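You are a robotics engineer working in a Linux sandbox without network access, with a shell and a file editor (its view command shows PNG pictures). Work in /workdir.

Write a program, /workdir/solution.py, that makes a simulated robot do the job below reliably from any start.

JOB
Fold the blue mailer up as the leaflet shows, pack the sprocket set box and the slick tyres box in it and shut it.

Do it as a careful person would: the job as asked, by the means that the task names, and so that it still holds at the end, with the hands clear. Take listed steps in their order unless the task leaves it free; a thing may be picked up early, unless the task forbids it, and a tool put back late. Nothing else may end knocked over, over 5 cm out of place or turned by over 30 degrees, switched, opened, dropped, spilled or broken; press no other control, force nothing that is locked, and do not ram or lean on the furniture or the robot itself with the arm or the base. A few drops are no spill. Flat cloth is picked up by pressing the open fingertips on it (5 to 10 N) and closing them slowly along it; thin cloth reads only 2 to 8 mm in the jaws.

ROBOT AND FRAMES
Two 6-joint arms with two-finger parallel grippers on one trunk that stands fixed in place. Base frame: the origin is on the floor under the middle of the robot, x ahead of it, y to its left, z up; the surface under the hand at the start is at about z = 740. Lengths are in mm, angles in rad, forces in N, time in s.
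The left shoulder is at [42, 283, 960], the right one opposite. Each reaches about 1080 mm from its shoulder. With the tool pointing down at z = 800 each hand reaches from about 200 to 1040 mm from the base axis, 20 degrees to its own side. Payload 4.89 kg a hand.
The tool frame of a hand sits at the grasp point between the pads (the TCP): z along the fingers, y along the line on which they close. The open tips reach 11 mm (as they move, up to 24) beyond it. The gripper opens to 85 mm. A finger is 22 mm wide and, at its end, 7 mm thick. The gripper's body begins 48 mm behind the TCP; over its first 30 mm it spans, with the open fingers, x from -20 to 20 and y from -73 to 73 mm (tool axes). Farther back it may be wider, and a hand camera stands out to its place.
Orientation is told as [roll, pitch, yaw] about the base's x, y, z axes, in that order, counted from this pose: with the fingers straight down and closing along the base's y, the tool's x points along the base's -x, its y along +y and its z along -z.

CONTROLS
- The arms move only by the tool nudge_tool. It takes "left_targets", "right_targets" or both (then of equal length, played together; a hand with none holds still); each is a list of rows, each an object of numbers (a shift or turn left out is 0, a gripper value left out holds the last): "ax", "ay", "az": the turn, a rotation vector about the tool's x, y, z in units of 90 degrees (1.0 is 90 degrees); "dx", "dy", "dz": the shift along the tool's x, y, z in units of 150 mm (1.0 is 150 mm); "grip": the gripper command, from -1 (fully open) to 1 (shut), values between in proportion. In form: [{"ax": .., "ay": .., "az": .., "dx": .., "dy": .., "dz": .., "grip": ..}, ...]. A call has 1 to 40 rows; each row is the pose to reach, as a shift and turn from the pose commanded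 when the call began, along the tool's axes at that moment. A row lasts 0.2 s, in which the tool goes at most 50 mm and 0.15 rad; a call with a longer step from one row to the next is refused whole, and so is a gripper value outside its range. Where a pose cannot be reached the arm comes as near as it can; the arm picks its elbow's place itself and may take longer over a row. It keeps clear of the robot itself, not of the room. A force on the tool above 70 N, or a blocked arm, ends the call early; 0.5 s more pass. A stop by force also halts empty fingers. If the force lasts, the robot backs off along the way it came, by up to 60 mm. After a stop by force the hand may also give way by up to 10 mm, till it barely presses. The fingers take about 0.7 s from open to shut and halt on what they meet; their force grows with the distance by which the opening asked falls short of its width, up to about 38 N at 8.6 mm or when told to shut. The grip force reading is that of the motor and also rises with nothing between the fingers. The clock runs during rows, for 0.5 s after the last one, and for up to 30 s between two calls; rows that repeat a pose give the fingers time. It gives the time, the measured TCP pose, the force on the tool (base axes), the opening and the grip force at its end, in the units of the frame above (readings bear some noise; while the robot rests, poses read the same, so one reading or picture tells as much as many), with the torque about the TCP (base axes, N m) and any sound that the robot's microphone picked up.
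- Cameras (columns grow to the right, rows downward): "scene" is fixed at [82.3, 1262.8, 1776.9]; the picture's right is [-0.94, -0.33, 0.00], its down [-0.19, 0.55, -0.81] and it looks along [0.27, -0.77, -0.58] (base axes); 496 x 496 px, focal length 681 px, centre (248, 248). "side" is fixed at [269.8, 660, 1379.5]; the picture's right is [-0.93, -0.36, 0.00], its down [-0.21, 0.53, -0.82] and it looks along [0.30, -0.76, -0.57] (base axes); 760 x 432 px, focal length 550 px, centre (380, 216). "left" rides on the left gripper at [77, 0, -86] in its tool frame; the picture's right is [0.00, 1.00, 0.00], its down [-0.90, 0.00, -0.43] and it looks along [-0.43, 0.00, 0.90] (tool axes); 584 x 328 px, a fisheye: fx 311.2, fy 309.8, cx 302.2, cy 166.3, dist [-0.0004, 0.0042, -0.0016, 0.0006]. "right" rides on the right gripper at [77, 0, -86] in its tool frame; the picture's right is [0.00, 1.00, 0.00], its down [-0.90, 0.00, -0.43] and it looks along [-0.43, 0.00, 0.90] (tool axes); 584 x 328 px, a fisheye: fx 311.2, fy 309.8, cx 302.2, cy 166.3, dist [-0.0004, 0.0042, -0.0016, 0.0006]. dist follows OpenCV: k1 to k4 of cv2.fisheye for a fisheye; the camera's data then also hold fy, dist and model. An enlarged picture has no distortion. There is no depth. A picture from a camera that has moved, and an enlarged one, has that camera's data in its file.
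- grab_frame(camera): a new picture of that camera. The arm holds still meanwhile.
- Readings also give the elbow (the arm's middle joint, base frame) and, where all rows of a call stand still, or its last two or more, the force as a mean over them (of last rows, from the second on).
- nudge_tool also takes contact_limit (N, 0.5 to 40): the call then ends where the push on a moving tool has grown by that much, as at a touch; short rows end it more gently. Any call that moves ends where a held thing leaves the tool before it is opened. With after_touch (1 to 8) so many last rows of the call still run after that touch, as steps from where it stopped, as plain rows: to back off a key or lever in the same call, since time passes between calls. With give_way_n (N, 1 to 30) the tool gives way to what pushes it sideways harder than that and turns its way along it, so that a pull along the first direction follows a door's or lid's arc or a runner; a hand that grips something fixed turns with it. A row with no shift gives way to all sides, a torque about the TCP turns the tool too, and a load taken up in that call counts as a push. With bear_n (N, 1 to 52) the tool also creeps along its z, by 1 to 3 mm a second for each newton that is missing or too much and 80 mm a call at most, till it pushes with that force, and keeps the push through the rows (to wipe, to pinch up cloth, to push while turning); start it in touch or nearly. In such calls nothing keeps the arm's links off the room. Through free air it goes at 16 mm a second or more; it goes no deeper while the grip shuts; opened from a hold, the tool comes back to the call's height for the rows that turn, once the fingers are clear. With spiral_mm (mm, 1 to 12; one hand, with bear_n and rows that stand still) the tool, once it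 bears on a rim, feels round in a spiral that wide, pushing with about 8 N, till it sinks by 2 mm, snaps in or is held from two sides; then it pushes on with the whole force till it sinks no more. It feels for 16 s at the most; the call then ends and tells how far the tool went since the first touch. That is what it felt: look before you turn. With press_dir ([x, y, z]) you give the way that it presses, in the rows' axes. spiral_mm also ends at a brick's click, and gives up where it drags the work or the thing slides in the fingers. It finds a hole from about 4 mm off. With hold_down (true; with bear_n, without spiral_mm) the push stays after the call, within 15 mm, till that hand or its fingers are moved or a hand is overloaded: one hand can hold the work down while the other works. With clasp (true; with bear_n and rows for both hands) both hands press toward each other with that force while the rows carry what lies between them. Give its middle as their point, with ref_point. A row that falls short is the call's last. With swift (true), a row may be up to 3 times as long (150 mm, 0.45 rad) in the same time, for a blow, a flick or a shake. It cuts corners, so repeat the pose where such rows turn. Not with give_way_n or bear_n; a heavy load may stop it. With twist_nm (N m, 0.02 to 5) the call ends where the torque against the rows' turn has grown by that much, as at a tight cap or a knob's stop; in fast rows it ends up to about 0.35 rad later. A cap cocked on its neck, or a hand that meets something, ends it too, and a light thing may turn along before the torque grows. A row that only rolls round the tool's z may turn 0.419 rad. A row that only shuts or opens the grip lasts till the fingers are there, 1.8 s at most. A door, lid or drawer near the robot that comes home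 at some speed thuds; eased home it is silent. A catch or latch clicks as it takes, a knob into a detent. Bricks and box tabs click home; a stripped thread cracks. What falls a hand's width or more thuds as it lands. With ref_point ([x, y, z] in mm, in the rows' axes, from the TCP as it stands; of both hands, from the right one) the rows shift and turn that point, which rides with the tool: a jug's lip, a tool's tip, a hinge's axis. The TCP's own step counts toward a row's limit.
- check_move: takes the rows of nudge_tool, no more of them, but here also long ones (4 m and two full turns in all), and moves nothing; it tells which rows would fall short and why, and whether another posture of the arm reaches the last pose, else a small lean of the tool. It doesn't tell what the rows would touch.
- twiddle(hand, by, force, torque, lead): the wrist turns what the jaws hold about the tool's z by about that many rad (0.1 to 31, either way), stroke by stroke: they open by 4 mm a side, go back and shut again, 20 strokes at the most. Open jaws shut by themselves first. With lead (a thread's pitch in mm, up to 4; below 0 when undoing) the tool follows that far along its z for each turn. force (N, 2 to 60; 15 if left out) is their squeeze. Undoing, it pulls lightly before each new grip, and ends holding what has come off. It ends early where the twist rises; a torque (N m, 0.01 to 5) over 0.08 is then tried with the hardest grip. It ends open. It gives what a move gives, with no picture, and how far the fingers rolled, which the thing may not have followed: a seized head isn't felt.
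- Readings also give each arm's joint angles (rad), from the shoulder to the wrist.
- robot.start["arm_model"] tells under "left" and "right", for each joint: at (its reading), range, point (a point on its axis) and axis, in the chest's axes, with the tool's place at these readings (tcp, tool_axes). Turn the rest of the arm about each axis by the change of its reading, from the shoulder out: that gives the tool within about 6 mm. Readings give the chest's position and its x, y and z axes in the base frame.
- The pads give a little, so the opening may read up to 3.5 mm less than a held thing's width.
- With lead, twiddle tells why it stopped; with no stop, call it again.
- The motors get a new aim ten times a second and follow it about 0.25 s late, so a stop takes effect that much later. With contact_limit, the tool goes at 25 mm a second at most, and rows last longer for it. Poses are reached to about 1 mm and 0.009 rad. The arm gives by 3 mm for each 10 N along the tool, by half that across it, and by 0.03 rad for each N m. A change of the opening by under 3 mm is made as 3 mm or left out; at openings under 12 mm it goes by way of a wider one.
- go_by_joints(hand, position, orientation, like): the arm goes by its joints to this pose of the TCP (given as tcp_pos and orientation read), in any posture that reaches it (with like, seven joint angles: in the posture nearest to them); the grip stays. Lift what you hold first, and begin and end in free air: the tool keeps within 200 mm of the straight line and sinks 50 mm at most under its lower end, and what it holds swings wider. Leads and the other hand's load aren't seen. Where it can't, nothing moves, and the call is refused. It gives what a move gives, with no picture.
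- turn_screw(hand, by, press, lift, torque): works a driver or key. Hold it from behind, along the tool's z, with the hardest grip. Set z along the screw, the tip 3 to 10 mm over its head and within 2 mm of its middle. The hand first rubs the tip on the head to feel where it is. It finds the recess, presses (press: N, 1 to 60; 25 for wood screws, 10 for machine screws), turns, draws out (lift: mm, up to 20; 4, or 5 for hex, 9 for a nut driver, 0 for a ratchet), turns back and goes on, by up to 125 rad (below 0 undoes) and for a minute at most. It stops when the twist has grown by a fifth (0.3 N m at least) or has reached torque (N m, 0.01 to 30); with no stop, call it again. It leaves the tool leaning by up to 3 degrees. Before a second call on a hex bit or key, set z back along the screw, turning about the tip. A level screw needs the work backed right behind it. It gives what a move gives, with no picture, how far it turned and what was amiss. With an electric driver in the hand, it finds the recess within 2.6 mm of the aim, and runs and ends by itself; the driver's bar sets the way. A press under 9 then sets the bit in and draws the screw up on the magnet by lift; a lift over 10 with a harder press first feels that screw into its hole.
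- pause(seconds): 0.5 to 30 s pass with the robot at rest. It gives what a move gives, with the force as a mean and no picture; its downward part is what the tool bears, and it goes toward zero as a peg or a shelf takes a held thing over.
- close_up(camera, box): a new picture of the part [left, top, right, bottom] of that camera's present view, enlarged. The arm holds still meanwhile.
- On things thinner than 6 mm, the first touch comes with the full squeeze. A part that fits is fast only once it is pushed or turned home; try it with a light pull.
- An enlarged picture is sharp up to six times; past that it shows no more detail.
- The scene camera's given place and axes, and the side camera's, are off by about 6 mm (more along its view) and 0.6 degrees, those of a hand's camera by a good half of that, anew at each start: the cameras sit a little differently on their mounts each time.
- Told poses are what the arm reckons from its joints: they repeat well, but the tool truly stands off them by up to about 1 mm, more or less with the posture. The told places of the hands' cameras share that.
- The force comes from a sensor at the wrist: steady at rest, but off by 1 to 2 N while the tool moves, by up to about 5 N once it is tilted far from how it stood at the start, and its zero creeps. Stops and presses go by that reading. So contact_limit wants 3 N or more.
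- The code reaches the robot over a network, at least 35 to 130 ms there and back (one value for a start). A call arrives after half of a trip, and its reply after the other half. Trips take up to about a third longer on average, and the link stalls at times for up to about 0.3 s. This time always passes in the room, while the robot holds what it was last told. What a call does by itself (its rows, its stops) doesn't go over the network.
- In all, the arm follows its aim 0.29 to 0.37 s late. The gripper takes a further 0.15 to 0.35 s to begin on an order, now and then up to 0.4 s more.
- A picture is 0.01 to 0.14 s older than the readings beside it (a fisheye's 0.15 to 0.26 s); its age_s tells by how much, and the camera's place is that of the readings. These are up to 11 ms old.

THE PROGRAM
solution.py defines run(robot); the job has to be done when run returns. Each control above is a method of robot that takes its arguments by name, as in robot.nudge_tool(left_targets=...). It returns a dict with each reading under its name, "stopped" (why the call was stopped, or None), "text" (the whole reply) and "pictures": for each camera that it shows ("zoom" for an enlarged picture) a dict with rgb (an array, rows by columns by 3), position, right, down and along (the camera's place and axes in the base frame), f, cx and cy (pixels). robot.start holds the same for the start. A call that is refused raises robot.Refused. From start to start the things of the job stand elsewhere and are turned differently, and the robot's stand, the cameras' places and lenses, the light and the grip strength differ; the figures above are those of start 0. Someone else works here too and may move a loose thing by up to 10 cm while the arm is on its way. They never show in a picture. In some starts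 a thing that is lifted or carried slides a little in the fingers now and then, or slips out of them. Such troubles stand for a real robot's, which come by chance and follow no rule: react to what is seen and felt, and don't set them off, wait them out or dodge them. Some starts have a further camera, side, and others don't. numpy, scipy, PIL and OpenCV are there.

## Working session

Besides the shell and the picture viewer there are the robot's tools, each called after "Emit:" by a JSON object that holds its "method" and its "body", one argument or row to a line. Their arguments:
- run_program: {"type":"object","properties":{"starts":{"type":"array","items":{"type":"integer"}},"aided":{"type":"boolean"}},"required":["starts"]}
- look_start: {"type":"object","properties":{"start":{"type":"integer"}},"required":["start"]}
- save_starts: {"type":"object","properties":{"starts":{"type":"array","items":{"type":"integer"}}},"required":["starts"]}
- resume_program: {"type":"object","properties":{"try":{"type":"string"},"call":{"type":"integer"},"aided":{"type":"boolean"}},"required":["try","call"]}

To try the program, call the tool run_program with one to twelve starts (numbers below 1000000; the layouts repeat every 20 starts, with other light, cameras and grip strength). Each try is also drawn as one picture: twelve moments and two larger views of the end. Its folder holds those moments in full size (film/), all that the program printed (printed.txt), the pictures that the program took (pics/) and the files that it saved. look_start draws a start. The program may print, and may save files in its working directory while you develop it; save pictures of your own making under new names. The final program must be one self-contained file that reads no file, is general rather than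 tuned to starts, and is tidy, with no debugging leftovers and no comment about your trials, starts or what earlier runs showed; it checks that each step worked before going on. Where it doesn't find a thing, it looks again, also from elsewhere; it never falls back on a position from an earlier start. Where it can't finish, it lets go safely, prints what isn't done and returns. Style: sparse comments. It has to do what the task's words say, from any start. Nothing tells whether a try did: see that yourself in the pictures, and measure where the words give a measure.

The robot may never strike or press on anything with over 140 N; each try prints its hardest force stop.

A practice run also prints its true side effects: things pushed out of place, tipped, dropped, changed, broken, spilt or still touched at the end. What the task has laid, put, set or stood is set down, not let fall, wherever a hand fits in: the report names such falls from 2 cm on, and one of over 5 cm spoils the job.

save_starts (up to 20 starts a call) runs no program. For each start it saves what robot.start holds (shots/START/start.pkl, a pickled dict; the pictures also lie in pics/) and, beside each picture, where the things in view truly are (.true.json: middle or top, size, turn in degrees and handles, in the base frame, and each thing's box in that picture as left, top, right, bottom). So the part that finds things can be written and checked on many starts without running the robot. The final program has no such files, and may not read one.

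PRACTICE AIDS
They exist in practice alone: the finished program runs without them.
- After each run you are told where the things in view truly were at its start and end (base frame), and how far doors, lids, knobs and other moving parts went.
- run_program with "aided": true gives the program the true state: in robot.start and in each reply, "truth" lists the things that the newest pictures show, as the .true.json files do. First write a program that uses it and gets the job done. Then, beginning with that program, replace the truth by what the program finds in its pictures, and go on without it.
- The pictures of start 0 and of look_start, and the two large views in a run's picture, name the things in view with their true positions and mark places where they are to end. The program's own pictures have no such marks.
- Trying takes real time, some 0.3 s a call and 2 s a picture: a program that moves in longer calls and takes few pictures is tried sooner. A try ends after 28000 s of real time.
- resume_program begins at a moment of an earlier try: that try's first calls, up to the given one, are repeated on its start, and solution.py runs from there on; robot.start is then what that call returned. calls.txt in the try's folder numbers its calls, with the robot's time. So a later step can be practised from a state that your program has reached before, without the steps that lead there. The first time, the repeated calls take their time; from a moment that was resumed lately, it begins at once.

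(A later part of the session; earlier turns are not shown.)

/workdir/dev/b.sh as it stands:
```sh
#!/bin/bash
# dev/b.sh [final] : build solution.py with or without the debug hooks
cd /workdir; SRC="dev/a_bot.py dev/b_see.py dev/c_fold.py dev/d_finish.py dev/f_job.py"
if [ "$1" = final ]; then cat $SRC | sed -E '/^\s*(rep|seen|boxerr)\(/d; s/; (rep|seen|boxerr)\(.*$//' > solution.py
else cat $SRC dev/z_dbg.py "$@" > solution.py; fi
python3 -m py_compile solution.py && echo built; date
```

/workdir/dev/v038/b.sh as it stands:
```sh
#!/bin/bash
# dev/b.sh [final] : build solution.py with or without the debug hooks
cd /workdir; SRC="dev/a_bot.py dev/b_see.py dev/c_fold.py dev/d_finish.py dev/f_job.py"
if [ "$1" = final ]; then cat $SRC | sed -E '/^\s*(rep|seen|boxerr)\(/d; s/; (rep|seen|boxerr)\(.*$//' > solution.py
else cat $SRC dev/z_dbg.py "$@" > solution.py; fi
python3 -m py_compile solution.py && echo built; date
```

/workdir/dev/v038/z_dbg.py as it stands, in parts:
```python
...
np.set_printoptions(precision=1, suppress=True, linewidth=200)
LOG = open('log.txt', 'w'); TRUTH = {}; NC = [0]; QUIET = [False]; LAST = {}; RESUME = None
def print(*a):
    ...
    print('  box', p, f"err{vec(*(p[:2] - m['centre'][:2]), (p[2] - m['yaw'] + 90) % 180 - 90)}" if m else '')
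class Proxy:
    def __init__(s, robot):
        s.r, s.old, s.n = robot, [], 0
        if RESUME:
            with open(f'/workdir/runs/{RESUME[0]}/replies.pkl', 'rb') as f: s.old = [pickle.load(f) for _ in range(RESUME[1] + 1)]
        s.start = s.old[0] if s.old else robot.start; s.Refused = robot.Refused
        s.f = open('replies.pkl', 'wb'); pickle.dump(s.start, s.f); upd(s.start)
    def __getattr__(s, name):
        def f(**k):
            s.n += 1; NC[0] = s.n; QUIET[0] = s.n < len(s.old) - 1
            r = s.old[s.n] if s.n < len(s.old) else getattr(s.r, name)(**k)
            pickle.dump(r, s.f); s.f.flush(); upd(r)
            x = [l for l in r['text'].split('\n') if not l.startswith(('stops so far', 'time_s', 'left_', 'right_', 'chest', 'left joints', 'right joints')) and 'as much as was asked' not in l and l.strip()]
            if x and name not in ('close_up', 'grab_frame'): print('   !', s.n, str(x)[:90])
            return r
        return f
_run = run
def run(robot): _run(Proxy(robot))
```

View /workdir/tmp/sheet.png

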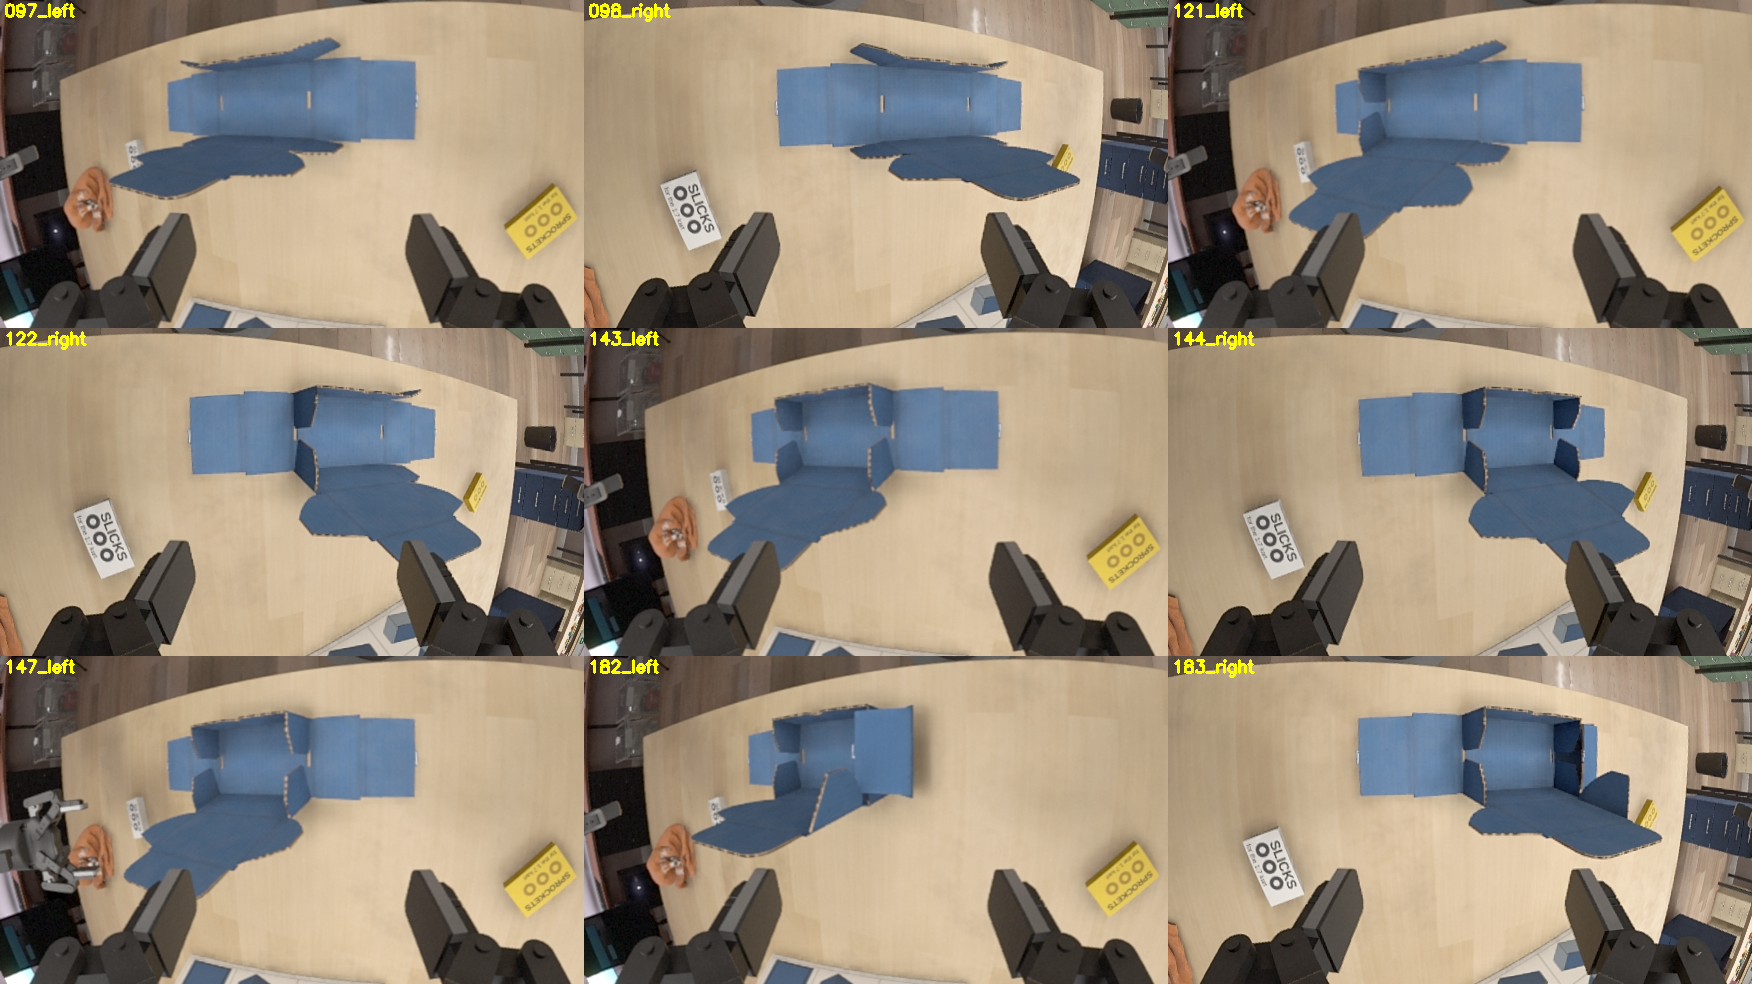

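```bash
cd /workdir && for d in runs/039_start*; do echo "${d##*start} $(grep -m1 '^down.*L.*R' $d/log.txt | cut -d' ' -f4- | cut -c1-80) | $(grep -m1 '^a92' $d/log.txt | cut -d' ' -f4-) | $(grep -m1 '^r45' $d/log.txt | cut -d' ' -f4-)| $(grep -m1 '^r90' $d/log.txt | cut -d' ' -f4-)"; done; echo; for d in runs/038_start*; do echo "${d##*start} $(grep -m1 '^down.*L.*R' $d/log.txt | sed 's/.*M\[/M[/') | $(grep -m1 '^a92' $d/log.txt | sed 's/.*M\[/M[/') | $(grep -m1 '^r45' $d/log.txt | sed 's/.*M\[/M[/')| $(grep -m1 '^r90' $d/log.txt | sed 's/.*M\[/M[/')"; done
```

```text
100 L[-53.8 60.2 122.8] F[-1 3 8] g3.3 R[196.6 -0.7 14.1] F[-1 1 -3] | L[-53.7 60.1 122.9] F[-1 3 8] g3.3 R[88.8 -0.4 109. ] F[0 1 -1] | R[82.8 -0.3 93.6] F[1 1 0] g59.6| R[66.1 -0.4 61.4] F[-1 -1 0] g60.1
121 L[-54.3 60.8 122.9] F[1 -1 8] g2.7 R[196.3 -0.1 14.2] F[3 1 -2] | L[-54.2 60.5 122.8] F[2 0 8] g3.1 R[87.8 0.3 108.6] F[1 0 -1] | R[81.9 -0.3 93. ] F[1 0 0] g60.5| R[66.5 0.3 61.2] F[0 0 2] g60.5
142 L[-195.8 -0.2 13.8] F[-1 0 -1] R[54.3 61.2 122.7] F[1 0 8] g3.3 | L[-88.2 -0.9 108.4] F[-1 0 0] R[54.2 61.2 122.6] F[-1 0 9] g3.3 | L[-82.3 -0.5 93.1] F[-1 -1 0] g60.3| L[-65.8 -0.5 61.6] F[-1 1 1] g60.3
163 L[-196.2 -0.8 13.7] F[-1 1 -1] R[53.8 61. 121.9] F[3 5 7] g2.8 | L[-87.9 -0.6 108.5] F[0 0 0] R[53.6 60.8 121.9] F[3 5 7] g2.8 | L[-81.6 -0.4 93.1] F[-1 0 2] g60.0| L[-65.8 -0.4 61.4] F[0 1 2] g60.0
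184 L[-54. 60.9 121.8] F[-4 -2 8] g3.0 R[195.9 0.6 13.8] F[0 -1 -2] | L[-53.8 60.7 121.8] F[-3 -2 9] g3.0 R[88.2 0.2 107.9] F[1 -1 0] | R[82.3 0.3 92.9] F[1 1 2] g60.4| R[66. 0.2 61.4] F[0 0 1] g60.8
205 L[-195.9 -0.6 13.9] F[-1 0 0] R[53.9 60.3 123.1] F[0 1 8] g2.9 | L[-88.3 0.1 109.3] F[-2 1 1] R[54.1 59. 120.4] F[1 -1 1] g2.9 | L[-81.7 0.5 94.5] F[-2 0 3] g60.9| L[-65.8 -0.7 61.5] F[-1 -1 3] g60.9
226 L[-195.9 -0.1 13.7] F[-1 -1 -2] R[54.6 60.7 122.3] F[0 2 8] g2.9 | L[-88.7 -0.1 108.8] F[-1 0 -1] R[54.5 60.6 122.2] F[0 1 9] g2.9 | L[-82.5 -0.1 93.5] F[-1 0 1] g60.4| L[-65.8 -0.1 61.6] F[0 0 1] g60.4
247 L[-54.9 60.8 122.6] F[-4 1 8] g2.8 R[195.9 0.2 13.3] F[2 -1 -1] | L[-54.8 60.8 122.6] F[-5 1 8] g2.8 R[87.9 -0.7 108.3] F[1 -1 1] | R[81.9 -0.6 93.7] F[3 -1 1] g60.0| R[66.1 0.1 61.3] F[0 0 2] g60.0
268 L[-195.3 -0.5 14.2] F[3 -1 -2] R[54.4 60. 122.2] F[-1 3 6] g2.8 | L[-87.5 -0.5 108.4] F[0 1 0] R[54.4 59.8 122.3] F[-1 2 6] g3.2 | L[-82.1 -0.2 93.5] F[-2 1 2] g60.4| L[-65.6 -0.1 61.8] F[-1 1 1] g60.8
289 L[-195.9 -0.3 14.1] F[0 2 5] R[54.6 61.1 122.2] F[-2 0 10] g2.7 | L[-87.9 -0.6 108.7] F[-1 0 1] R[54.3 60.8 122.2] F[-1 0 8] g3.0 | L[-82.3 -0.3 93.5] F[-2 1 2] g60.0| L[-65.7 -0.1 61.4] F[-1 1 2] g60.4
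310 L[-54.5 61. 121.5] F[-1 0 7] g2.9 R[196.7 0. 13.8] F[0 0 1] | L[-54.5 60.6 121.5] F[-1 0 7] g3.2 R[88.2 0.2 108.7] F[1 -1 0] | R[82.2 -0.1 93.7] F[2 0 1] g60.0| R[66. 0. 61.9] F[0 0 2] g60.0
331 L[-196. 0.2 13.3] F[-1 0 1] R[54.5 60.7 122.8] F[-4 3 8] g2.8 | L[-87.8 -0.7 108. ] F[-2 0 0] R[54.4 60.6 122.8] F[-4 3 8] g3.2 | L[-81.9 -0.3 93.5] F[-2 0 1] g59.6| L[-65.9 -0.1 61.1] F[0 0 2] g60.0

31 M[3 -1 2] 0 0 BW86 L-2 LOW11 LWT6 LIW5 ROW1 | M[3 -1 2] 0 0 LOW88 | M[3 -1 2] 0 0 LOW90 LWT34 LIW14| M[3 -1 1] 0 0 LWT79 LIW12
35 M[1 -1 2] 0 0 BW86 L-1 LOW11 LWT6 LIW5 ROW1 | M[2 -2 2] 0 0 LOW89 | M[2 -2 2] 0 0 LOW90 LWT35 LIW13| M[2 -2 1] 0 0 LWT79 LIW12
43 M[2 -3 2] -0 0 BW86 L-2 LOW11 LWT6 LIW5 ROW1 | M[2 -3 2] -0 0 LOW89 | M[2 -3 2] -0 0 LOW90 LWT35 LIW14| M[2 -3 1] -0 0 LWT79 LIW12
45 M[1 -2 2] -0 0 BW86 L-1 LOW11 LWT6 LIW5 | M[2 -2 2] -0 0 LOW89 | M[2 -3 1] -0 0 LOW90 LWT34 LIW14| M[2 -3 1] -0 0 LWT79 LIW11
46 M[3 -3 2] -0 0 BW86 L-2 LOW11 LWT6 LIW5 ROW1 | M[3 -3 1] 1 0 LOW88 | M[3 -3 2] -0 0 LOW90 LWT33 LIW14| M[3 -3 1] -0 0 LWT78 LIW12
47 M[-1 -1 2] -0 0 BW86 L-2 LOW1 ROW11 RWT6 RIW5 | M[-1 -1 2] -0 0 ROW89 | M[-1 -2 1] -0 0 ROW90 RWT34 RIW14| M[-1 -2 1] -0 0 RWT79 RIW12
48 M[2 -2 2] 0 0 BW86 L-2 LOW11 LWT6 LIW5 ROW1 | M[2 -2 2] 0 0 LOW88 | M[2 -2 1] 0 0 LOW90 LWT33 LIW14| M[2 -2 1] 0 0 LWT78 LIW11
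49 M[2 -2 2] -0 0 BW86 L-1 LOW11 LWT6 LIW5 ROW1 | M[2 -2 1] -0 0 LOW89 | M[2 -2 1] -0 0 LOW90 LWT34 LIW14| M[2 -2 1] -0 0 LWT79 LIW12
50 M[-1 -2 2] -0 0 BW86 L-1 LOW1 ROW11 RWT6 RIW5 | M[-2 -3 2] -0 0 ROW89 | M[-2 -3 2] -0 0 ROW90 RWT35 RIW14| M[-2 -3 1] -0 0 RWT79 RIW12
53 M[-1 -2 2] 1 0 BW86 L-2 LOW1 ROW11 RWT6 RIW5 | M[-2 -3 2] -0 0 ROW89 | M[-2 -3 1] -0 0 ROW90 RWT35 RIW14| M[-2 -3 1] -0 0 RWT79 RIW12
58 M[2 -1 2] -0 1 BW86 L-1 LOW10 LWT5 LIW5 | M[3 -2 2] -0 0 LOW88 | M[3 -2 1] -0 0 LOW90 LWT33 LIW14| M[3 -2 2] -0 0 LWT79 LIW12
59 M[0 -1 2] 0 0 BW86 L-2 LOW1 ROW11 RWT6 RIW5 | M[-1 -2 2] -1 0 ROW89 | M[-1 -2 1] -1 0 RWT34 RIW14| M[-1 -2 1] -1 0 RWT78 RIW12
```

```bash
cd /workdir && cat dev/raw.py; python3 dev/raw.py 039_start205 116:140 | cut -c1-220; ls runs/039_start205/film
```

```text
"""python3 dev/raw.py RUNGLOB a:b [KEYS] : readings of a run's calls"""
import pickle,sys,glob,numpy as np
d=glob.glob(f'/workdir/runs/{sys.argv[1]}*')[0]; f=open(d+'/replies.pkl','rb'); R=[]
while True:
    try: R.append(pickle.load(f))
    except EOFError: break
a,b=map(int,sys.argv[2].split(':')); ks=sys.argv[3].split(',') if len(sys.argv)>3 else []
ab=lambda k:''.join(w[0] for w in k.replace('blue mailer ','').split()).upper(); last=None
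for n in range(a,min(b,len(R))):
    r=R[n]; T={ab(t['name']):t for t in r.get('truth',[]) or [] if 'now' in t}
    if ks:
        o=' '.join(f"{k}{T[k]['now']:.0f}" for k in ks if k in T)
        if o and o!=last: print(n,r.get('time_s'),o,end='; '); last=o
    elif 'left_tcp_pos' in r: print(n,r['time_s'],*[f"{h[0]}{r[h+'_tcp_pos']} F{r[h+'_ft_force']} g{r[h+'_finger_gap']}" for h in('left','right')],(r['stopped'] or '')[:70])
117 261.0 l[567.0, 218.8, 1020.5] F[0.6, 0.1, 0.9] g85.3 r[606.9, -67.7, 877.8] F[-0.2, 0.9, -1.0] g85.3 
118 263.1 l[567.1, 218.7, 1020.6] F[0.3, 0.1, 1.0] g85.3 r[584.0, -68.3, 877.9] F[0.6, 0.1, -1.2] g16.5 
119 265.3 l[567.0, 218.7, 1020.6] F[0.3, 0.0, 0.7] g85.3 r[573.6, -69.1, 878.7] F[0.7, 1.1, 1.5] g2.9 
120 266.2 l[566.9, 218.7, 1020.6] F[0.8, -0.1, 1.0] g85.3 r[573.9, -69.1, 878.7] F[-0.1, 1.6, 6.5] g2.9 
121 269.5 l[508.9, 270.3, 823.6] F[0.8, 0.1, 1.0] g0.0 r[574.5, -89.1, 896.6] F[-0.8, 0.9, -1.4] g2.9 
122 271.5 l[510.0, 217.1, 767.6] F[0.5, 0.3, 0.5] g0.0 r[574.4, -89.2, 896.4] F[-0.6, 1.2, -1.3] g2.9 
123 273.4 l[510.0, 217.3, 767.6] F[0.3, 1.3, 0.2] g0.0 r[577.5, -69.0, 878.4] F[0.8, 0.1, 8.2] g2.9 
124 278.0 l[512.2, 93.5, 873.1] F[0.9, 1.9, 1.2] g0.0 r[576.5, -69.1, 875.8] F[-0.7, -0.9, 1.1] g2.9 
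125 279.9 l[510.9, 122.0, 871.5] F[0.0, 0.9, 1.2] g59.7 r[576.5, -69.0, 875.8] F[-0.9, -1.8, 2.7] g2.9 
126 282.5 l[512.6, 83.6, 858.5] F[-0.3, 1.7, 3.0] g60.9 r[576.6, -69.2, 875.8] F[-0.9, -0.9, 2.4] g2.9 
127 285.4 l[511.7, 67.7, 825.5] F[-1.0, 0.9, 3.0] g60.9 r[576.7, -69.3, 875.8] F[-0.2, -0.9, 2.1] g3.2 
128 289.4 l[514.7, 63.0, 801.8] F[-0.3, -1.8, 23.5] g46.4 r[576.8, -69.0, 875.6] F[1.3, 0.8, 0.0] g3.2 
129 291.5 l[513.5, 76.7, 799.7] F[-3.7, -5.9, 29.5] g20.0 r[577.0, -68.6, 876.1] F[3.6, 2.3, 0.9] g3.2 
130 293.5 l[513.4, 79.6, 799.5] F[-4.2, -1.4, 29.4] g14.8 r[577.0, -68.6, 876.1] F[4.9, 1.5, -0.7] g3.2 
131 295.0 l[513.5, 79.7, 799.6] F[-1.9, -1.9, 22.5] g14.5 r[577.1, -68.7, 876.0] F[4.5, 1.4, -0.3] g3.2 
132 296.6 l[513.6, 79.9, 799.8] F[0.6, -2.8, 14.8] g14.5 r[577.3, -68.7, 876.0] F[4.6, 1.2, -0.5] g3.2 
133 298.5 l[513.2, 79.1, 800.0] F[-1.8, -5.0, 17.8] g26.4 r[576.9, -68.7, 875.3] F[3.0, 2.4, -1.8] g3.2 
134 300.5 l[512.1, 79.4, 844.5] F[-0.8, 0.3, 0.2] g0.0 r[576.4, -68.7, 876.1] F[0.4, 1.0, 2.6] g3.2 
135 301.4 l[512.8, 79.3, 842.4] F[-1.3, 0.6, 8.0] g0.0 r[576.7, -68.4, 875.8] F[1.2, 3.1, 1.4] g2.9 
136 302.5 l[512.4, 79.5, 841.3] F[-0.3, 1.0, 1.9] g0.0 r[576.6, -68.7, 876.1] F[-0.4, 0.5, 0.8] g3.2 stopped in row 3 (left hand): the force on the tool changed by as much
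137 305.4 l[513.6, 78.8, 834.0] F[-4.0, 1.1, 21.5] g0.0 r[577.0, -68.7, 875.4] F[1.0, -0.6, -5.4] g3.2 
138 307.4 l[509.0, 68.7, 841.1] F[0.1, 0.1, 0.7] g60.3 r[576.8, -68.1, 877.5] F[-0.2, 1.4, 2.3] g3.2 
139 310.1 l[511.4, 67.9, 817.7] F[0.0, -0.2, 1.2] g63.2 r[577.9, -68.8, 877.4] F[0.0, 1.4, 2.3] g3.2 stopped in row 11 (left hand): the force on the tool passed its limit 
00_0s.png
01_27s.png
02_53s.png
03_72s.png
04_97s.png
05_127s.png
06_161s.png
07_205s.png
08_259s.png
09_305s.png
10_382s.png
11_464s.png
```

```bash
cd /workdir && python3 - <<'E'
s=open('dev/z_dbg.py').read()
s=s.replace("LAST = {}; RESUME = None","LAST = {}; RESUME = None; STOP = None")
s=s.replace("            s.n += 1; NC[0] = s.n;","            if STOP and s.n >= STOP: raise Halt()\n            s.n += 1; NC[0] = s.n;")
s=s.replace("class Proxy:","class Halt(BaseException): pass\nclass Proxy:")
s=s.replace("def run(robot): _run(Proxy(robot))","def run(robot):\n    try: _run(Proxy(robot))\n    except Halt: pass")
open('dev/z_dbg.py','w').write(s)
E
cat > dev/rs.sh <<'E'
#!/bin/bash
# dev/rs.sh FOLDER CALL [STOP] : debug build that replays FOLDER up to CALL (and halts at STOP)
cd /workdir; dev/b.sh; sed -i "s/RESUME = None; STOP = None/RESUME = ('$1', $2); STOP = ${3:-None}/" solution.py; grep -c "RESUME = ('" solution.py
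E
chmod +x dev/rs.sh; dev/rs.sh 039_start205 116 129; sed -n 110,130p runs/039_start205/calls.txt | cut -c1-150
```

```text
built
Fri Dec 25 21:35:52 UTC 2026
1
110 248.6 s nudge_tool
111 252.7 s nudge_tool
112 254.5 s nudge_tool
113 254.6 s grab_frame
114 254.7 s grab_frame
115 259.1 s nudge_tool
116 259.2 s grab_frame
117 261.0 s nudge_tool
118 263.1 s nudge_tool
119 265.3 s nudge_tool
120 266.2 s nudge_tool
121 269.5 s nudge_tool
122 271.5 s nudge_tool
123 273.4 s nudge_tool
124 278.0 s nudge_tool
125 279.9 s nudge_tool
126 282.5 s nudge_tool
127 285.4 s nudge_tool
128 289.4 s nudge_tool
129 291.5 s nudge_tool
130 293.5 s nudge_tool
```

Emit:
{"method": "resume_program", "body": {
  "try": "039_start205",
  "call": 116,
  "aided": true
}}

```text
start 205: the program ran to its end; ended at 300 s after 13 calls; force stops 0; side effects: spares mailer lid is still touched; spares mailer right dust is still touched; spares mailer left dust is still touched; spares mailer left side is still touched; spares mailer left inner is still touched; picture: runs/040_start205/film.png
truly, at the start (base frame, mm): blue mailer middle [534.0, 90.0, 741.0], turned -112.0 degrees; sprocket set box middle [636.0, 382.0, 749.0], turned -43.0 degrees; blue mailer inside top [538.0, 89.0, 743.0], turned -112.0 degrees; slick tyres box middle [626.0, -325.0, 749.0], turned 13.0 degrees; blue mailer left inner wall middle [603.0, 260.0, 741.0], turned to -0.0 degrees (shut 90.0, open 0.0); blue mailer left wall top middle [591.0, 229.0, 741.0], turned to -0.0 degrees (shut 90.0, open 0.0); blue mailer left outer wall middle [577.0, 197.0, 741.0], turned to -0.0 degrees (shut 90.0, open 0.0); blue mailer left front ear middle [497.0, 216.0, 741.0], turned to -0.0 degrees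 (shut 90.0, open 0.0); blue mailer right inner wall middle [465.0, -80.0, 741.0], turned to -0.0 degrees (shut 90.0, open 0.0); blue mailer right wall top middle [478.0, -49.0, 741.0], turned to -0.0 degrees (shut 90.0, open 0.0); blue mailer right back ear middle [571.0, -36.0, 741.0], turned to 0.0 degrees (shut 90.0, open 0.0); blue mailer left back ear middle [648.0, 154.0, 741.0], turned to 0.0 degrees (shut 90.0, open 0.0); blue mailer right outer wall middle [491.0, -16.0, 741.0], turned to -0.0 degrees (shut 90.0, open 0.0); blue mailer right lid wing middle [650.0, -60.0, 741.0], turned to 0.0 degrees (shut 90.0, open 0.0); blue mailer front wall middle [457.0, 121.0, 741.0], turned to 0.0 degrees (shut 90.0, open 0.0); blue mailer right front ear middle [420.0, 26.0, 741.0], turned to -0.0 degrees (shut 90.0, open 0.0)
truly, at the end (base frame, mm): blue mailer middle [502.0, 3.0, 742.0], turned -90.0 degrees; sprocket set box middle [636.0, 382.0, 749.0], turned -43.0 degrees; blue mailer inside top [506.0, 3.0, 743.0], turned -90.0 degrees; slick tyres box middle [626.0, -325.0, 749.0], turned 13.0 degrees; blue mailer left wall top middle [502.0, 83.0, 806.0], turned to 59.0 degrees (shut 90.0, open 0.0); blue mailer left inner wall middle [502.0, 71.0, 779.0], turned to 104.1 degrees (shut 90.0, open 0.0); blue mailer left outer wall middle [502.0, 86.0, 773.0], turned to 90.5 degrees (shut 90.0, open 0.0); blue mailer right lid wing middle [575.0, -92.0, 852.0], turned to -0.6 degrees (shut 90.0, open 0.0); blue mailer left back ear middle [539.0, 82.0, 776.0], turned to 92.9 degrees (shut 90.0, open 0.0); blue mailer left front ear middle [472.0, 81.0, 772.0], turned to 94.6 degrees (shut 90.0, open 0.0); blue mailer left lid wing middle [554.0, 66.0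, 854.0], turned to 114.1 degrees (shut 90.0, open 0.0); blue mailer lid middle [575.0, 3.0, 852.0], turned to 8.1 degrees (shut 90.0, open 0.0); blue mailer tuck flap middle [584.0, 3.0, 929.0], turned to 0.0 degrees (shut 90.0, open 0.0); blue mailer back wall middle [562.0, 3.0, 772.0], turned to 75.8 degrees (shut 90.0, open 0.0); blue mailer front wall middle [450.0, 3.0, 773.0], turned to 87.9 degrees (shut 90.0, open 0.0); blue mailer right back ear middle [540.0, -78.0, 777.0], turned to 88.2 degrees (shut 90.0, open 0.0)
truly, parts that move: blue mailer left inner wall turns from 90 (shut) to 0 (open) degrees: -0 at the start, -0 to 104.1 on the way, 104.1 at the end; blue mailer left wall top turns from 90 (shut) to 0 (open) degrees: -0 at the start, -1.1 to 72.2 on the way, 59 at the end; blue mailer left outer wall turns from 90 (shut) to 0 (open) degrees: -0 at the start, -0 to 90.5 on the way, 90.5 at the end; blue mailer left front ear turns from 90 (shut) to 0 (open) degrees: -0 at the start, -44.1 to 159.2 on the way, 94.6 at the end; blue mailer right inner wall turns from 90 (shut) to 0 (open) degrees: -0 at the start, -0 to -0 on the way, -0 at the end; blue mailer right wall top turns from 90 (shut) to 0 (open) degrees: -0 at the start, -0 to 1.1 on the way, 1.1 at the end; blue mailer right back ear turns from 90 (shut) to 0 (open) degrees: 0 at the start, -19.6 to 153.1 on the way, 88.2 at the end; blue mailer left back ear turns from 90 (shut) to 0 (open) degrees: 0 at the start, -19.6 to 162.5 on the way, 92.9 at the end
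```

```bash
cd /workdir && cut -c1-220 runs/040_start205/log.txt; python3 dev/raw.py 040_start205 114:130 BW,L,LLW,RLW,LOW,LWT,LIW,LBE,LFE; echo; python3 dev/raw.py 040_start205 117:130 | cut -c1-200;  for s in 43 45 46; do python3 dev/raw.py 038_start$s 60:130 LLW,RLW; echo; done
```

```text
see 0 90236 0.05 [513.9 1.2 -88.6] FW89 BW70 L0 TF-2
astride #117 t269 R[53.3 90.8 122.5] F[0 0 0] g85.3 M[-1 0 1] -0 0 FW88 BW71 LBE94 LLW17 RFE90 RBE88
lid #119 t273 R[53.7 57.8 123. ] F[0 1 3] g2.9 M[0 -1 1] -0 0 BW86 L2
tip #121 t277 R[71.9 57.2 143.8] F[-1 -1 -2] g2.9 M[1 -1 26] -0 9 BW82 ROW3
down #123 t282 L[-195.9 0.6 14.2] F[-1 0 0] R[53.9 60. 123. ] F[-1 2 7] g2.9 M[0 -1 2] -0 0 BW87 L-2 LFE92 LOW11 LWT6 LIW5 ROW1
a92 #124 t286 L[-88.7 0.6 108.9] F[-2 1 1] R[54.4 59.8 121.4] F[2 1 6] g3.2 M[1 -12 2] 1 0 BW78 L6 LOW90 LWT4 LIW4 LLW90
r45 #126 t291 L[-82. 0.9 94.1] F[-2 1 3] g61.2 M[1 -12 2] -0 0 LWT28 LIW14 LLW146
r90 #127 t294 L[-66. 0.2 61.4] F[-1 -1 3] g60.9 M[0 -11 2] -0 0 LBE95 LWT69 LIW20 LLW127
down #128 t298 L[-62.2 3.6 38.5] F[-1 0 24] g46.4 M[0 -11 2] -0 1 L8 LFE93 LBE97 LWT72 LIW52 LLW130
g14 #129 t300 L[-76.6 3. 35.9] F[3 -6 30] g18.3 M[-1 -12 2] -1 0 BW76 LFE95 LBE93 LWT59 LIW104 LLW114
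117 268.8 BW71 L-0 LLW17 RLW1 LBE94; 118 270.9 BW80 L0 LLW17 RLW1 LBE94; 119 273.1 BW86 L2 LLW17 RLW0 LBE94; 121 277.2 BW82 L1 LLW17 RLW0 LOW0 LWT-1 LIW1; 122 279.9 BW81 L1 RLW0 LOW0 LWT-1 LIW1 LBE94 LFE92; 123 281.8 BW87 L-2 RLW0 LOW11 LWT6 LIW5 LBE94 LFE92; 124 286.5 BW78 L6 LLW90 RLW1 LOW90 LWT4 LIW4 LBE94 LFE92; 125 288.3 BW78 L6 LLW90 RLW1 LOW89 LWT5 LIW4 LBE94 LFE92; 126 291.0 BW78 L6 LLW146 RLW1 LOW90 LWT28 LIW14 LBE94 LFE92; 127 293.8 BW78 L6 LLW127 RLW0 LOW90 LWT69 LIW20 LBE95 LFE92; 128 297.9 BW78 L8 LLW130 RLW-1 LOW90 LWT72 LIW52 LBE97 LFE93; 129 299.9 BW76 L8 LLW114 RLW-1 LOW90 LWT59 LIW104 LBE93 LFE95; 
117 268.8 l[566.9, 218.6, 1020.5] F[0.3, 0.3, 0.7] g85.3 r[607.2, -67.7, 877.9] F[0.0, 0.1, -0.5] g85.3 
118 270.9 l[567.0, 218.6, 1020.5] F[0.6, 0.2, 0.5] g85.3 r[584.0, -69.0, 878.0] F[-0.1, 0.4, -1.1] g16.5 
119 273.1 l[566.9, 218.6, 1020.5] F[0.3, 0.0, 0.7] g85.3 r[574.1, -68.8, 878.5] F[1.1, 0.4, 2.8] g2.9 
120 274.0 l[566.8, 218.6, 1020.5] F[0.4, 0.5, 0.3] g85.3 r[574.4, -68.8, 878.5] F[0.8, 1.5, 7.5] g2.9 
121 277.2 l[509.3, 270.9, 823.7] F[0.9, 0.4, 1.4] g0.0 r[574.0, -89.0, 896.5] F[-0.8, 0.7, -2.3] g2.9 
122 279.9 l[511.4, 217.4, 768.0] F[0.3, 0.4, 0.8] g0.0 r[574.0, -88.6, 896.5] F[-0.3, 0.4, -1.8] g2.9 
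123 281.8 l[511.2, 217.4, 767.9] F[-0.1, 0.6, 0.5] g0.0 r[577.2, -69.0, 878.4] F[1.6, 0.8, 7.4] g2.9 
124 286.5 l[512.7, 93.8, 872.7] F[1.4, 1.9, 1.0] g0.0 r[577.2, -69.3, 877.0] F[0.6, -1.8, 5.5] g3.2 
125 288.3 l[511.7, 122.5, 871.2] F[0.5, 0.9, 0.1] g59.7 r[577.3, -69.4, 877.0] F[0.4, -2.1, 5.5] g2.9 
126 291.0 l[512.9, 83.9, 858.1] F[0.5, 1.9, 3.2] g61.2 r[577.3, -69.0, 876.9] F[0.9, -0.6, 5.3] g2.9 
127 293.8 l[512.6, 67.9, 825.4] F[-1.2, 0.9, 2.8] g60.9 r[577.3, -69.1, 876.9] F[0.5, -0.7, 4.8] g2.9 
128 297.9 l[515.4, 64.1, 802.5] F[-0.5, 0.8, 24.5] g46.4 r[577.2, -69.0, 876.7] F[1.3, 0.7, 3.2] g3.2 
129 299.9 l[513.8, 78.0, 799.9] F[-6.3, -3.0, 30.4] g18.3 r[577.8, -68.9, 876.7] F[5.1, 1.4, 2.2] g3.2 
60 119.4 LLW0 RLW0; 79 156.2 LLW0; 85 174.2 RLW0; 92 197.3 LLW0 RLW0; 98 205.9 RLW0; 104 223.5 LLW0; 106 228.2 LLW1; 111 246.9 LLW1 RLW0; 122 265.5 RLW0; 124 272.0 LLW1 RLW0; 129 286.2 LLW1 RLW-0; 
60 121.9 LLW0 RLW1; 79 159.2 LLW0; 85 177.0 RLW1; 92 200.2 LLW0 RLW1; 96 207.2 RLW1; 104 226.4 LLW0; 111 250.2 LLW0 RLW1; 119 263.0 LLW0 RLW0; 122 269.1 RLW0; 124 275.8 LLW0 RLW0; 
60 125.5 LLW0 RLW1; 76 158.6 LLW0; 82 176.2 RLW1; 89 199.2 LLW0 RLW1; 93 205.9 RLW1; 101 225.1 LLW0; 108 248.5 LLW0 RLW0; 119 267.2 RLW0; 121 273.8 LLW0 RLW0; 126 288.1 LLW0 RLW-0; 
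```

```bash
cd /workdir; f(){ cut -c1-150 runs/039_start$1/log.txt | sed -n "/$2/,/$3/p" | head -${4:-40}; echo; }; f 289 'Packing the slick' 'Folding the' 36; f 310 'Folding the left wing *#' 'Shutting' 20; f 121 'Packing the sprock' 'xxx' 60
```

```text
== Packing the slick tyres box #183 t398
box0.89 #186 t403 R[347.7 104.7 58.8] F[0 0 0] g72.6
box [520.1 -335.5 28.5]
grip #189 t408 R[341.1 105.9 3.6] F[0 -1 0] g37.2
Packing the slick tyres box: the right hand does not hold the slick tyres box as it should
see 0 79867 0.03 [411. 2.6 -91. ] FW89 BW88 L2 TF-3
slick tyres box[0.78, 0.18, 0.06, 0.04, 0.33, 0.31, 0.06, 0.05] #193 t414
box [611.5 -321.9 27. ]
== Packing the slick tyres box #193 t414
box0.89 #196 t418 R[325.9 196. 58.7] F[0 0 0] g71.8
box [611.5 -309.9 29.5]
box0.90 #198 t420 R[314.4 195.5 58.4] F[1 0 0] g71.8
box [610. -309.9 29.5]
grip #201 t425 R[314.5 194.2 3.9] F[1 -1 0] g45.2
see 0 42826 0.02 [410.6 -0. -90.3] FW90 BW88 L-0 TF0
over #204 t431 R[-34.1 -9. 87.1] F[0 0 0] g45.2
set #205 t435 R[-34.6 -8. 14.8] F[0 0 0] g45.2
see 0 67941 0.04 [411.6 2.6 -91.2] FW89 BW88 L2 TF-3
slick tyres box[0.61, 0.63, 0.63, 0.6, 0.26, 0.75, 0.78, 0.8] #210 t441
box [413.1 31.1 -179.7]
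== Folding the left wing and the tuck flap #210 t441

== Folding the left wing #217 t482
see 0 41725 0.03 [562.3 -59.4 -89.7] FW90 BW89 L1 TF60
Folding the left wing: felt nothing under the fingers
see 1 81868 0.05 [-1821] [562.7 -56.7 -89.9] FW90 BW91 L-2 TF60
== Folding the left wing #225 t496
see 0 41510 0.03 [562.7 -58.9 -89.7] FW90 BW90 L-1 TF60
touch-5.9 #229 t503
side #230 t504 R[89.1 -4.8 57.7] F[0 -2 20] g45.1
wing #233 t517 L[-45. 48.3 97.7] F[-2 -2 0] g14.4 R[89.3 -4. 57.2] F[1 -1 22] g45.6
! 236 ['stopped in row 3 (right hand): the held thing left the tool; the commanded pose is now t
see 0 82698 0.06 [-1557] [562.9 -55.7 -90.1] FW90 BW90 L-3 TF60
== Shutting the lid #240 t526

== Packing the sprocket set box #165 t366
box0.89 #168 t371 L[-354.9 48.3 55.9] F[0 0 0] g76.4
box [550.1 304. 30. ]
grip #171 t376 L[-350.7 49.1 1.5] F[0 0 0] g49.6
see 0 55219 0.01 [504.2 -49.6 -88.2] FW89 BW89 L-1 TF1
over #174 t381 L[30.5 -10.1 84.1] F[1 0 -1] g49.6
set #175 t385 L[30.3 -9.5 10.2] F[1 0 -1] g49.6
see 0 83178 0.03 [503.8 -52.2 -87.6] FW90 BW88 L1 TF-1
sprocket set box[0.83, 0.83, 0.82, 0.81, 0.69, 0.68, 0.68, 0.65] #180 t391
box [507.8 -84.2 5.5]
slick tyres box[0.62, 0.18, 0.03, 0.03, 0.9, 0.3, 0.03, 0.05] #180 t391
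box [572.3 -358.7 52. ]
== Packing the slick tyres box #180 t391
box0.75 #183 t396 R[317.4 48.7 58.8] F[0 0 0] g72.5
box [632.3 -363.2 57.5]
box0.89 #185 t398 R[324.7 109.5 59. ] F[0 0 0] g72.5
box [663.8 -369.2 57.5]
box0.88 #187 t400 R[332.2 140.5 58.7] F[1 0 0] g72.5
box [662.3 -369.2 57.5]
grip #190 t405 R[332. 139.3 3.8] F[0 0 1] g45.1
see 0 36964 0.03 [503.1 -53.9 -86.9] FW90 BW89 L-2 TF1
over #193 t410 R[-34.7 -8.4 86.8] F[1 0 0] g45.1
set #194 t414 R[-34.8 -8.1 12.3] F[0 1 0] g45.1
see 0 73494 0.03 [504. -52. -87.6] FW90 BW88 L1 TF-1
slick tyres box[0.64, 0.64, 0.64, 0.61, 0.25, 0.79, 0.8, 0.79] #199 t420
box [501. -13. -176.6]
== Folding the right wing and the tuck flap #199 t420
see 0 41114 0.02 [504.4 -50.9 -88.3] FW90 BW90 L-2 TF1
astride #202 t426 L[-53.8 54.2 122.3] F[1 -1 -2] g85.3
lid #204 t431 L[-53.8 54. 122.3] F[1 -2 -2] g2.7
wing #208 t445 L[-54.3 54.4 121.9] F[0 -1 3] g2.7 R[44.9 48.9 97.3] F[4 0 -1] g14.5
flap #212 t457 L[-53.9 54. 121.8] F[1 -2 3] g3.1 R[11. 7.1 161.2] F[3 2 2]
see 0 81071 0.04 [-21087, -1678, -31578] [507.7 -50.8 -87.7] FW90 BW91 L-2 TF61
== Folding the left wing #218 t466
see 0 41533 0.03 [508.3 -52.5 -87.5] FW90 BW90 L-1 TF60
touch-4.4 #222 t472
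side #223 t474 R[89.1 -4. 59.2] F[2 -1 22] g46.4
wing #226 t487 L[-44.4 49.4 97.3] F[1 -2 -3] g14.5 R[89. -4.1 58.8] F[3 -1 22] g46.4
! 229 ['stopped in row 3 (right hand): the held thing left the tool; the commanded pose is now t
see 0 83346 0.04 [-1520] [508.5 -50.4 -87.8] FW90 BW90 L-2 TF60
== Shutting the lid #233 t496
see 0 43660 0.03 [508.4 -52.4 -87.5] FW90 BW89 L-1 TF60
touch-3.6 #237 t502
side #238 t504 R[88.5 -4. 59.8] F[1 -2 20] g46.0
l50 #240 t512 L[-11.9 -8.5 104.5] F[1 -2 6] g43.7 R[88.9 -4.3 59.4] F[2 -1 22] g46.4
l66 #241 t514 L[-10.2 -13. 83.2] F[2 -2 7] g61.1
l90 #243 t521 L[-9. -31.2 62.4] F[0 0 4] g73.5 R[88.7 -4.6 58.4] F[4 -2 21] g46.4
! 245 ['stopped in row 3 (right hand): the held thing left the tool; the commanded pose is now t
see 0 54978 0.01 [34, -17162, -40535, -40060] [505.2 -49.8 -86.3] FW89 BW90 L99 TF88
The mailer is folded, packed and shut.
```

```bash
cd /workdir && for d in runs/039_start*; do echo "${d##*start} $(grep '^l90' $d/log.txt | cut -d' ' -f4-) | $(tail -2 $d/log.txt | head -1 | cut -c1-90)"; done; for d in runs/038_start*; do echo "${d##*start} $(grep '^l90' $d/log.txt | cut -d' ' -f4-) | $(tail -2 $d/log.txt | head -1 | sed 's/.*err/err/')"; done;  cut -c1-120 runs/039_start247/log.txt | grep -E '^(==|down|g14|squeeze|open|seat|touch|!)' | sed -n '/Rolling/,/Packing/p'
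```

```text
100 L[-7.8 -32. 61.4] F[-1 3 6] g73.3 R[89.1 -3.8 58. ] F[1 -1 23] g47.3 | see 0 53460 0.01 [-42, -16362, -37899, -37671] [416.6 -14.5 -89.7] FW89 BW91 L89 TF88
121 L[-9. -31.2 62.4] F[0 0 4] g73.5 R[88.7 -4.6 58.4] F[4 -2 21] g46.4 | see 0 54978 0.01 [34, -17162, -40535, -40060] [505.2 -49.8 -86.3] FW89 BW90 L99 TF88
142 L[-88.3 -4.6 58. ] F[-1 -1 21] g46.8 R[8. -31.7 61.2] F[0 0 5] g73.2 | see 0 53817 0.01 [34, -17192, -38129, -38274] [408.9 -20.9 -91.1] FW90 BW91 L99 TF88
163 L[-87.7 -4.2 58.6] F[-1 -1 20] g45.2 R[8.2 -31.1 62. ] F[2 5 4] g72.4 | see 0 54911 0.01 [-8, -17146, -38884, -38239] [445.6 -0.7 -91.8] FW89 BW91 L85 TF86
184 L[-8.7 -30.2 61.3] F[-2 0 4] g73.0 R[88.9 -4.3 59. ] F[2 -3 21] g46.0 | see 0 54075 0.01 [3, -16719, -37928, -37998] [519.2 20.5 -89.3] FW90 BW90 L99 TF88
205  | see 1 146057 0.06 [-5835, -15707, -13347] [472.4 -4.3 -89.8] FW89 BW71 L11 TF-2
226 L[-89.2 -4.1 56.9] F[-3 -3 21] g45.1 R[8.1 -31.3 62.1] F[2 2 7] g73.2 | see 0 55158 0.01 [-44, -16824, -40836, -39810] [536.9 -30.7 -92.2] FW90 BW90 L99 TF88
247 L[-9.3 -30.4 61.6] F[-3 2 4] g72.8 R[88.1 -4.3 59.7] F[2 -3 21] g45.2 | see 0 55018 0.01 [-56, -16557, -38366, -38200] [460.8 65.5 -89.9] FW90 BW90 L91 TF88
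268 L[-88.3 -4.4 58.5] F[0 -2 21] g46.0 R[9. -31. 61.5] F[0 3 4] g72.8 | see 0 54737 0.01 [-31, -17099, -38519, -38298] [527.9 2. -89.2] FW90 BW91 L99 TF88
289 L[-88.6 -4.7 58.4] F[-2 0 22] g45.6 R[8.2 -31.6 61.6] F[0 1 3] g73.3 | see 0 54501 0.01 [14, -16333, -39033, -39493] [412.1 0.1 -91.4] FW89 BW90 L99 TF88
310 L[-7.9 -31.8 62. ] F[-2 1 4] g73.3 R[89.6 -3.5 54.9] F[3 -1 21] g46.7 | see 0 54198 0.01 [-13, -16072, -39225, -39434] [561.3 -53.7 -89.9] FW90 BW90 L95 TF88
331 L[-88.8 -4.3 59.1] F[-3 -3 23] g45.2 R[7.9 -32.1 61.2] F[-1 2 4] g72.8 | see 0 54376 0.01 [13, -17361, -38874, -38322] [406.6 -25.7 -92.7] FW89 BW91 L99 TF88
31 L[-89.1 -4.4 56.3] F[-2 -1 21] g48.1 R[8.1 -32.2 61.5] F[0 2 5] g72.9 M[3 -2 1] -1 0 L91 TF88 | err[0.1 0.8 0.5] FW90/89 BW90/91 L99/91 TF88/88
35 L[-88.3 -4.4 58.3] F[-3 -2 21] g45.6 R[8.6 -31.5 61.3] F[3 1 3] g73.2 M[1 0 1] -0 0 L91 TF88 | err[-1. 0. 0.] FW90/89 BW90/91 L99/91 TF88/88
43 L[-88.8 -4.9 58. ] F[-4 -2 21] g46.4 R[9. -30.9 61.5] F[1 2 6] g73.3 M[2 -3 1] -2 0 L91 TF88 | err[0.3 0.6 0.7] FW90/89 BW90/89 L99/91 TF88/88
45 L[-88.5 -5.8 58.8] F[-2 -1 20] g45.1 R[8.6 -31.5 61.1] F[2 2 5] g72.8 M[0 -1 1] -0 0 L91 TF88 | err[-0.3 -0.8 -0.1] FW89/89 BW91/91 L95/91 TF88/88
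46 L[-89.5 -3.5 57.4] F[-2 -3 22] g44.9 R[8.3 -32.1 61.8] F[0 1 4] g73.2 M[1 -2 1] -0 0 L91 TF88 | err[1.7 1. -0. ] FW90/89 BW90/91 L99/91 TF88/88
47 L[-7.7 -31.8 61.2] F[-1 2 5] g73.3 R[88.4 -3.8 58.6] F[4 -2 21] g45.5 M[-1 0 1] 0 0 L91 TF88 | err[-1. -0.1 0.2] FW90/89 BW90/91 L99/91 TF88/88
48 L[-88.8 -4. 56.6] F[-4 0 21] g46.0 R[9.6 -31.5 61.6] F[-1 2 3] g72.8 M[2 -1 1] 0 0 L91 TF88 | err[-0.3 1.4 -0.3] FW89/89 BW91/91 L95/91 TF88/88
49 L[-88.7 -4.4 58.8] F[-2 -1 21] g45.9 R[8.8 -31.7 61.1] F[0 1 4] g73.1 M[0 0 1] 0 0 L91 TF88 | err[-1.3 0.3 -0.6] FW90/89 BW90/91 L99/91 TF88/88
50 L[-9.1 -30.7 62.2] F[0 2 6] g73.2 R[89.7 -3.8 58.5] F[3 -1 21] g45.3 M[0 -1 1] 0 0 L90 TF90 | err[0.3 0.7 -0. ] FW89/89 BW90/91 L99/90 TF88/90
53 L[-8.9 -31.7 61.7] F[0 2 3] g73.3 R[88.8 -4. 59.9] F[3 -2 21] g43.7 M[0 -2 1] -0 0 L91 TF88 | err[0.6 0.9 0.2] FW90/89 BW90/91 L99/91 TF88/88
58 L[-89.1 -3.9 56.8] F[-1 -4 22] g46.8 R[7.9 -31.7 61.5] F[1 0 4] g72.5 M[1 -1 1] -0 0 L91 TF88 | err[-0.6 1.1 -0.1] FW90/89 BW90/91 L99/91 TF88/88
59 L[-8.4 -31.2 61.9] F[1 1 5] g73.1 R[89.4 -3.4 59.2] F[3 -2 21] g42.3 M[0 0 1] 1 0 L90 TF89 | err[-0.8 0.8 0.3] FW90/89 BW90/91 L99/90 TF88/89
== Rolling the right side wall #114 t252
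down #123 t271 L[-54.9 60.8 122.6] F[-4 1 8] g2.8 R[195.9 0.2 13.3] F[2 -1 -1]
down #128 t287 R[62.3 -0.4 28.3] F[0 0 2] g46.0
g14 #129 t290 R[76.1 -0.3 23.6] F[-2 2 4] g18.0
squeeze #130 t291 R[79.6 0.1 24.7] F[1 0 5] g9.2
open #131 t294 R[79.6 -0.1 24.8] F[0 -1 0] g26.4
touch1.7 #134 t298
seat #135 t301 R[76.8 -0.5 67.3] F[2 -5 20]
down #137 t308 R[64.6 -1.1 25.3] F[0 0 0] g46.4
g14 #138 t310 R[79.5 -1.5 20. ] F[0 0 0] g14.4
squeeze #139 t311 R[81.1 -1.5 20.1] F[-3 1 0] g9.2
open #140 t313 R[81.1 -1.5 20.2] F[0 1 -1] g26.0
! 143 ['heard: click']
touch0.6 #143 t317
seat #144 t320 R[78.1 -0.7 65.3] F[1 -5 29]
== Rolling the left side wall #150 t329
down #159 t348 L[-196.3 -0.5 14.3] F[-4 0 0] R[55.7 58.1 116.7] F[2 1 4] g3.2
down #164 t364 L[-62.9 -0.2 27.6] F[1 1 2] g45.2
g14 #165 t366 L[-76.1 0.5 23.9] F[6 1 2] g17.2
squeeze #166 t368 L[-78.8 0.4 23. ] F[5 1 2] g9.6
open #167 t370 L[-78.7 0.4 23.9] F[0 0 0] g26.0
! 170 ['heard: click']
touch3.3 #170 t375
seat #171 t378 L[-77. 0.3 64.8] F[0 -4 21]
== Packing the sprocket set box #177 t386
```

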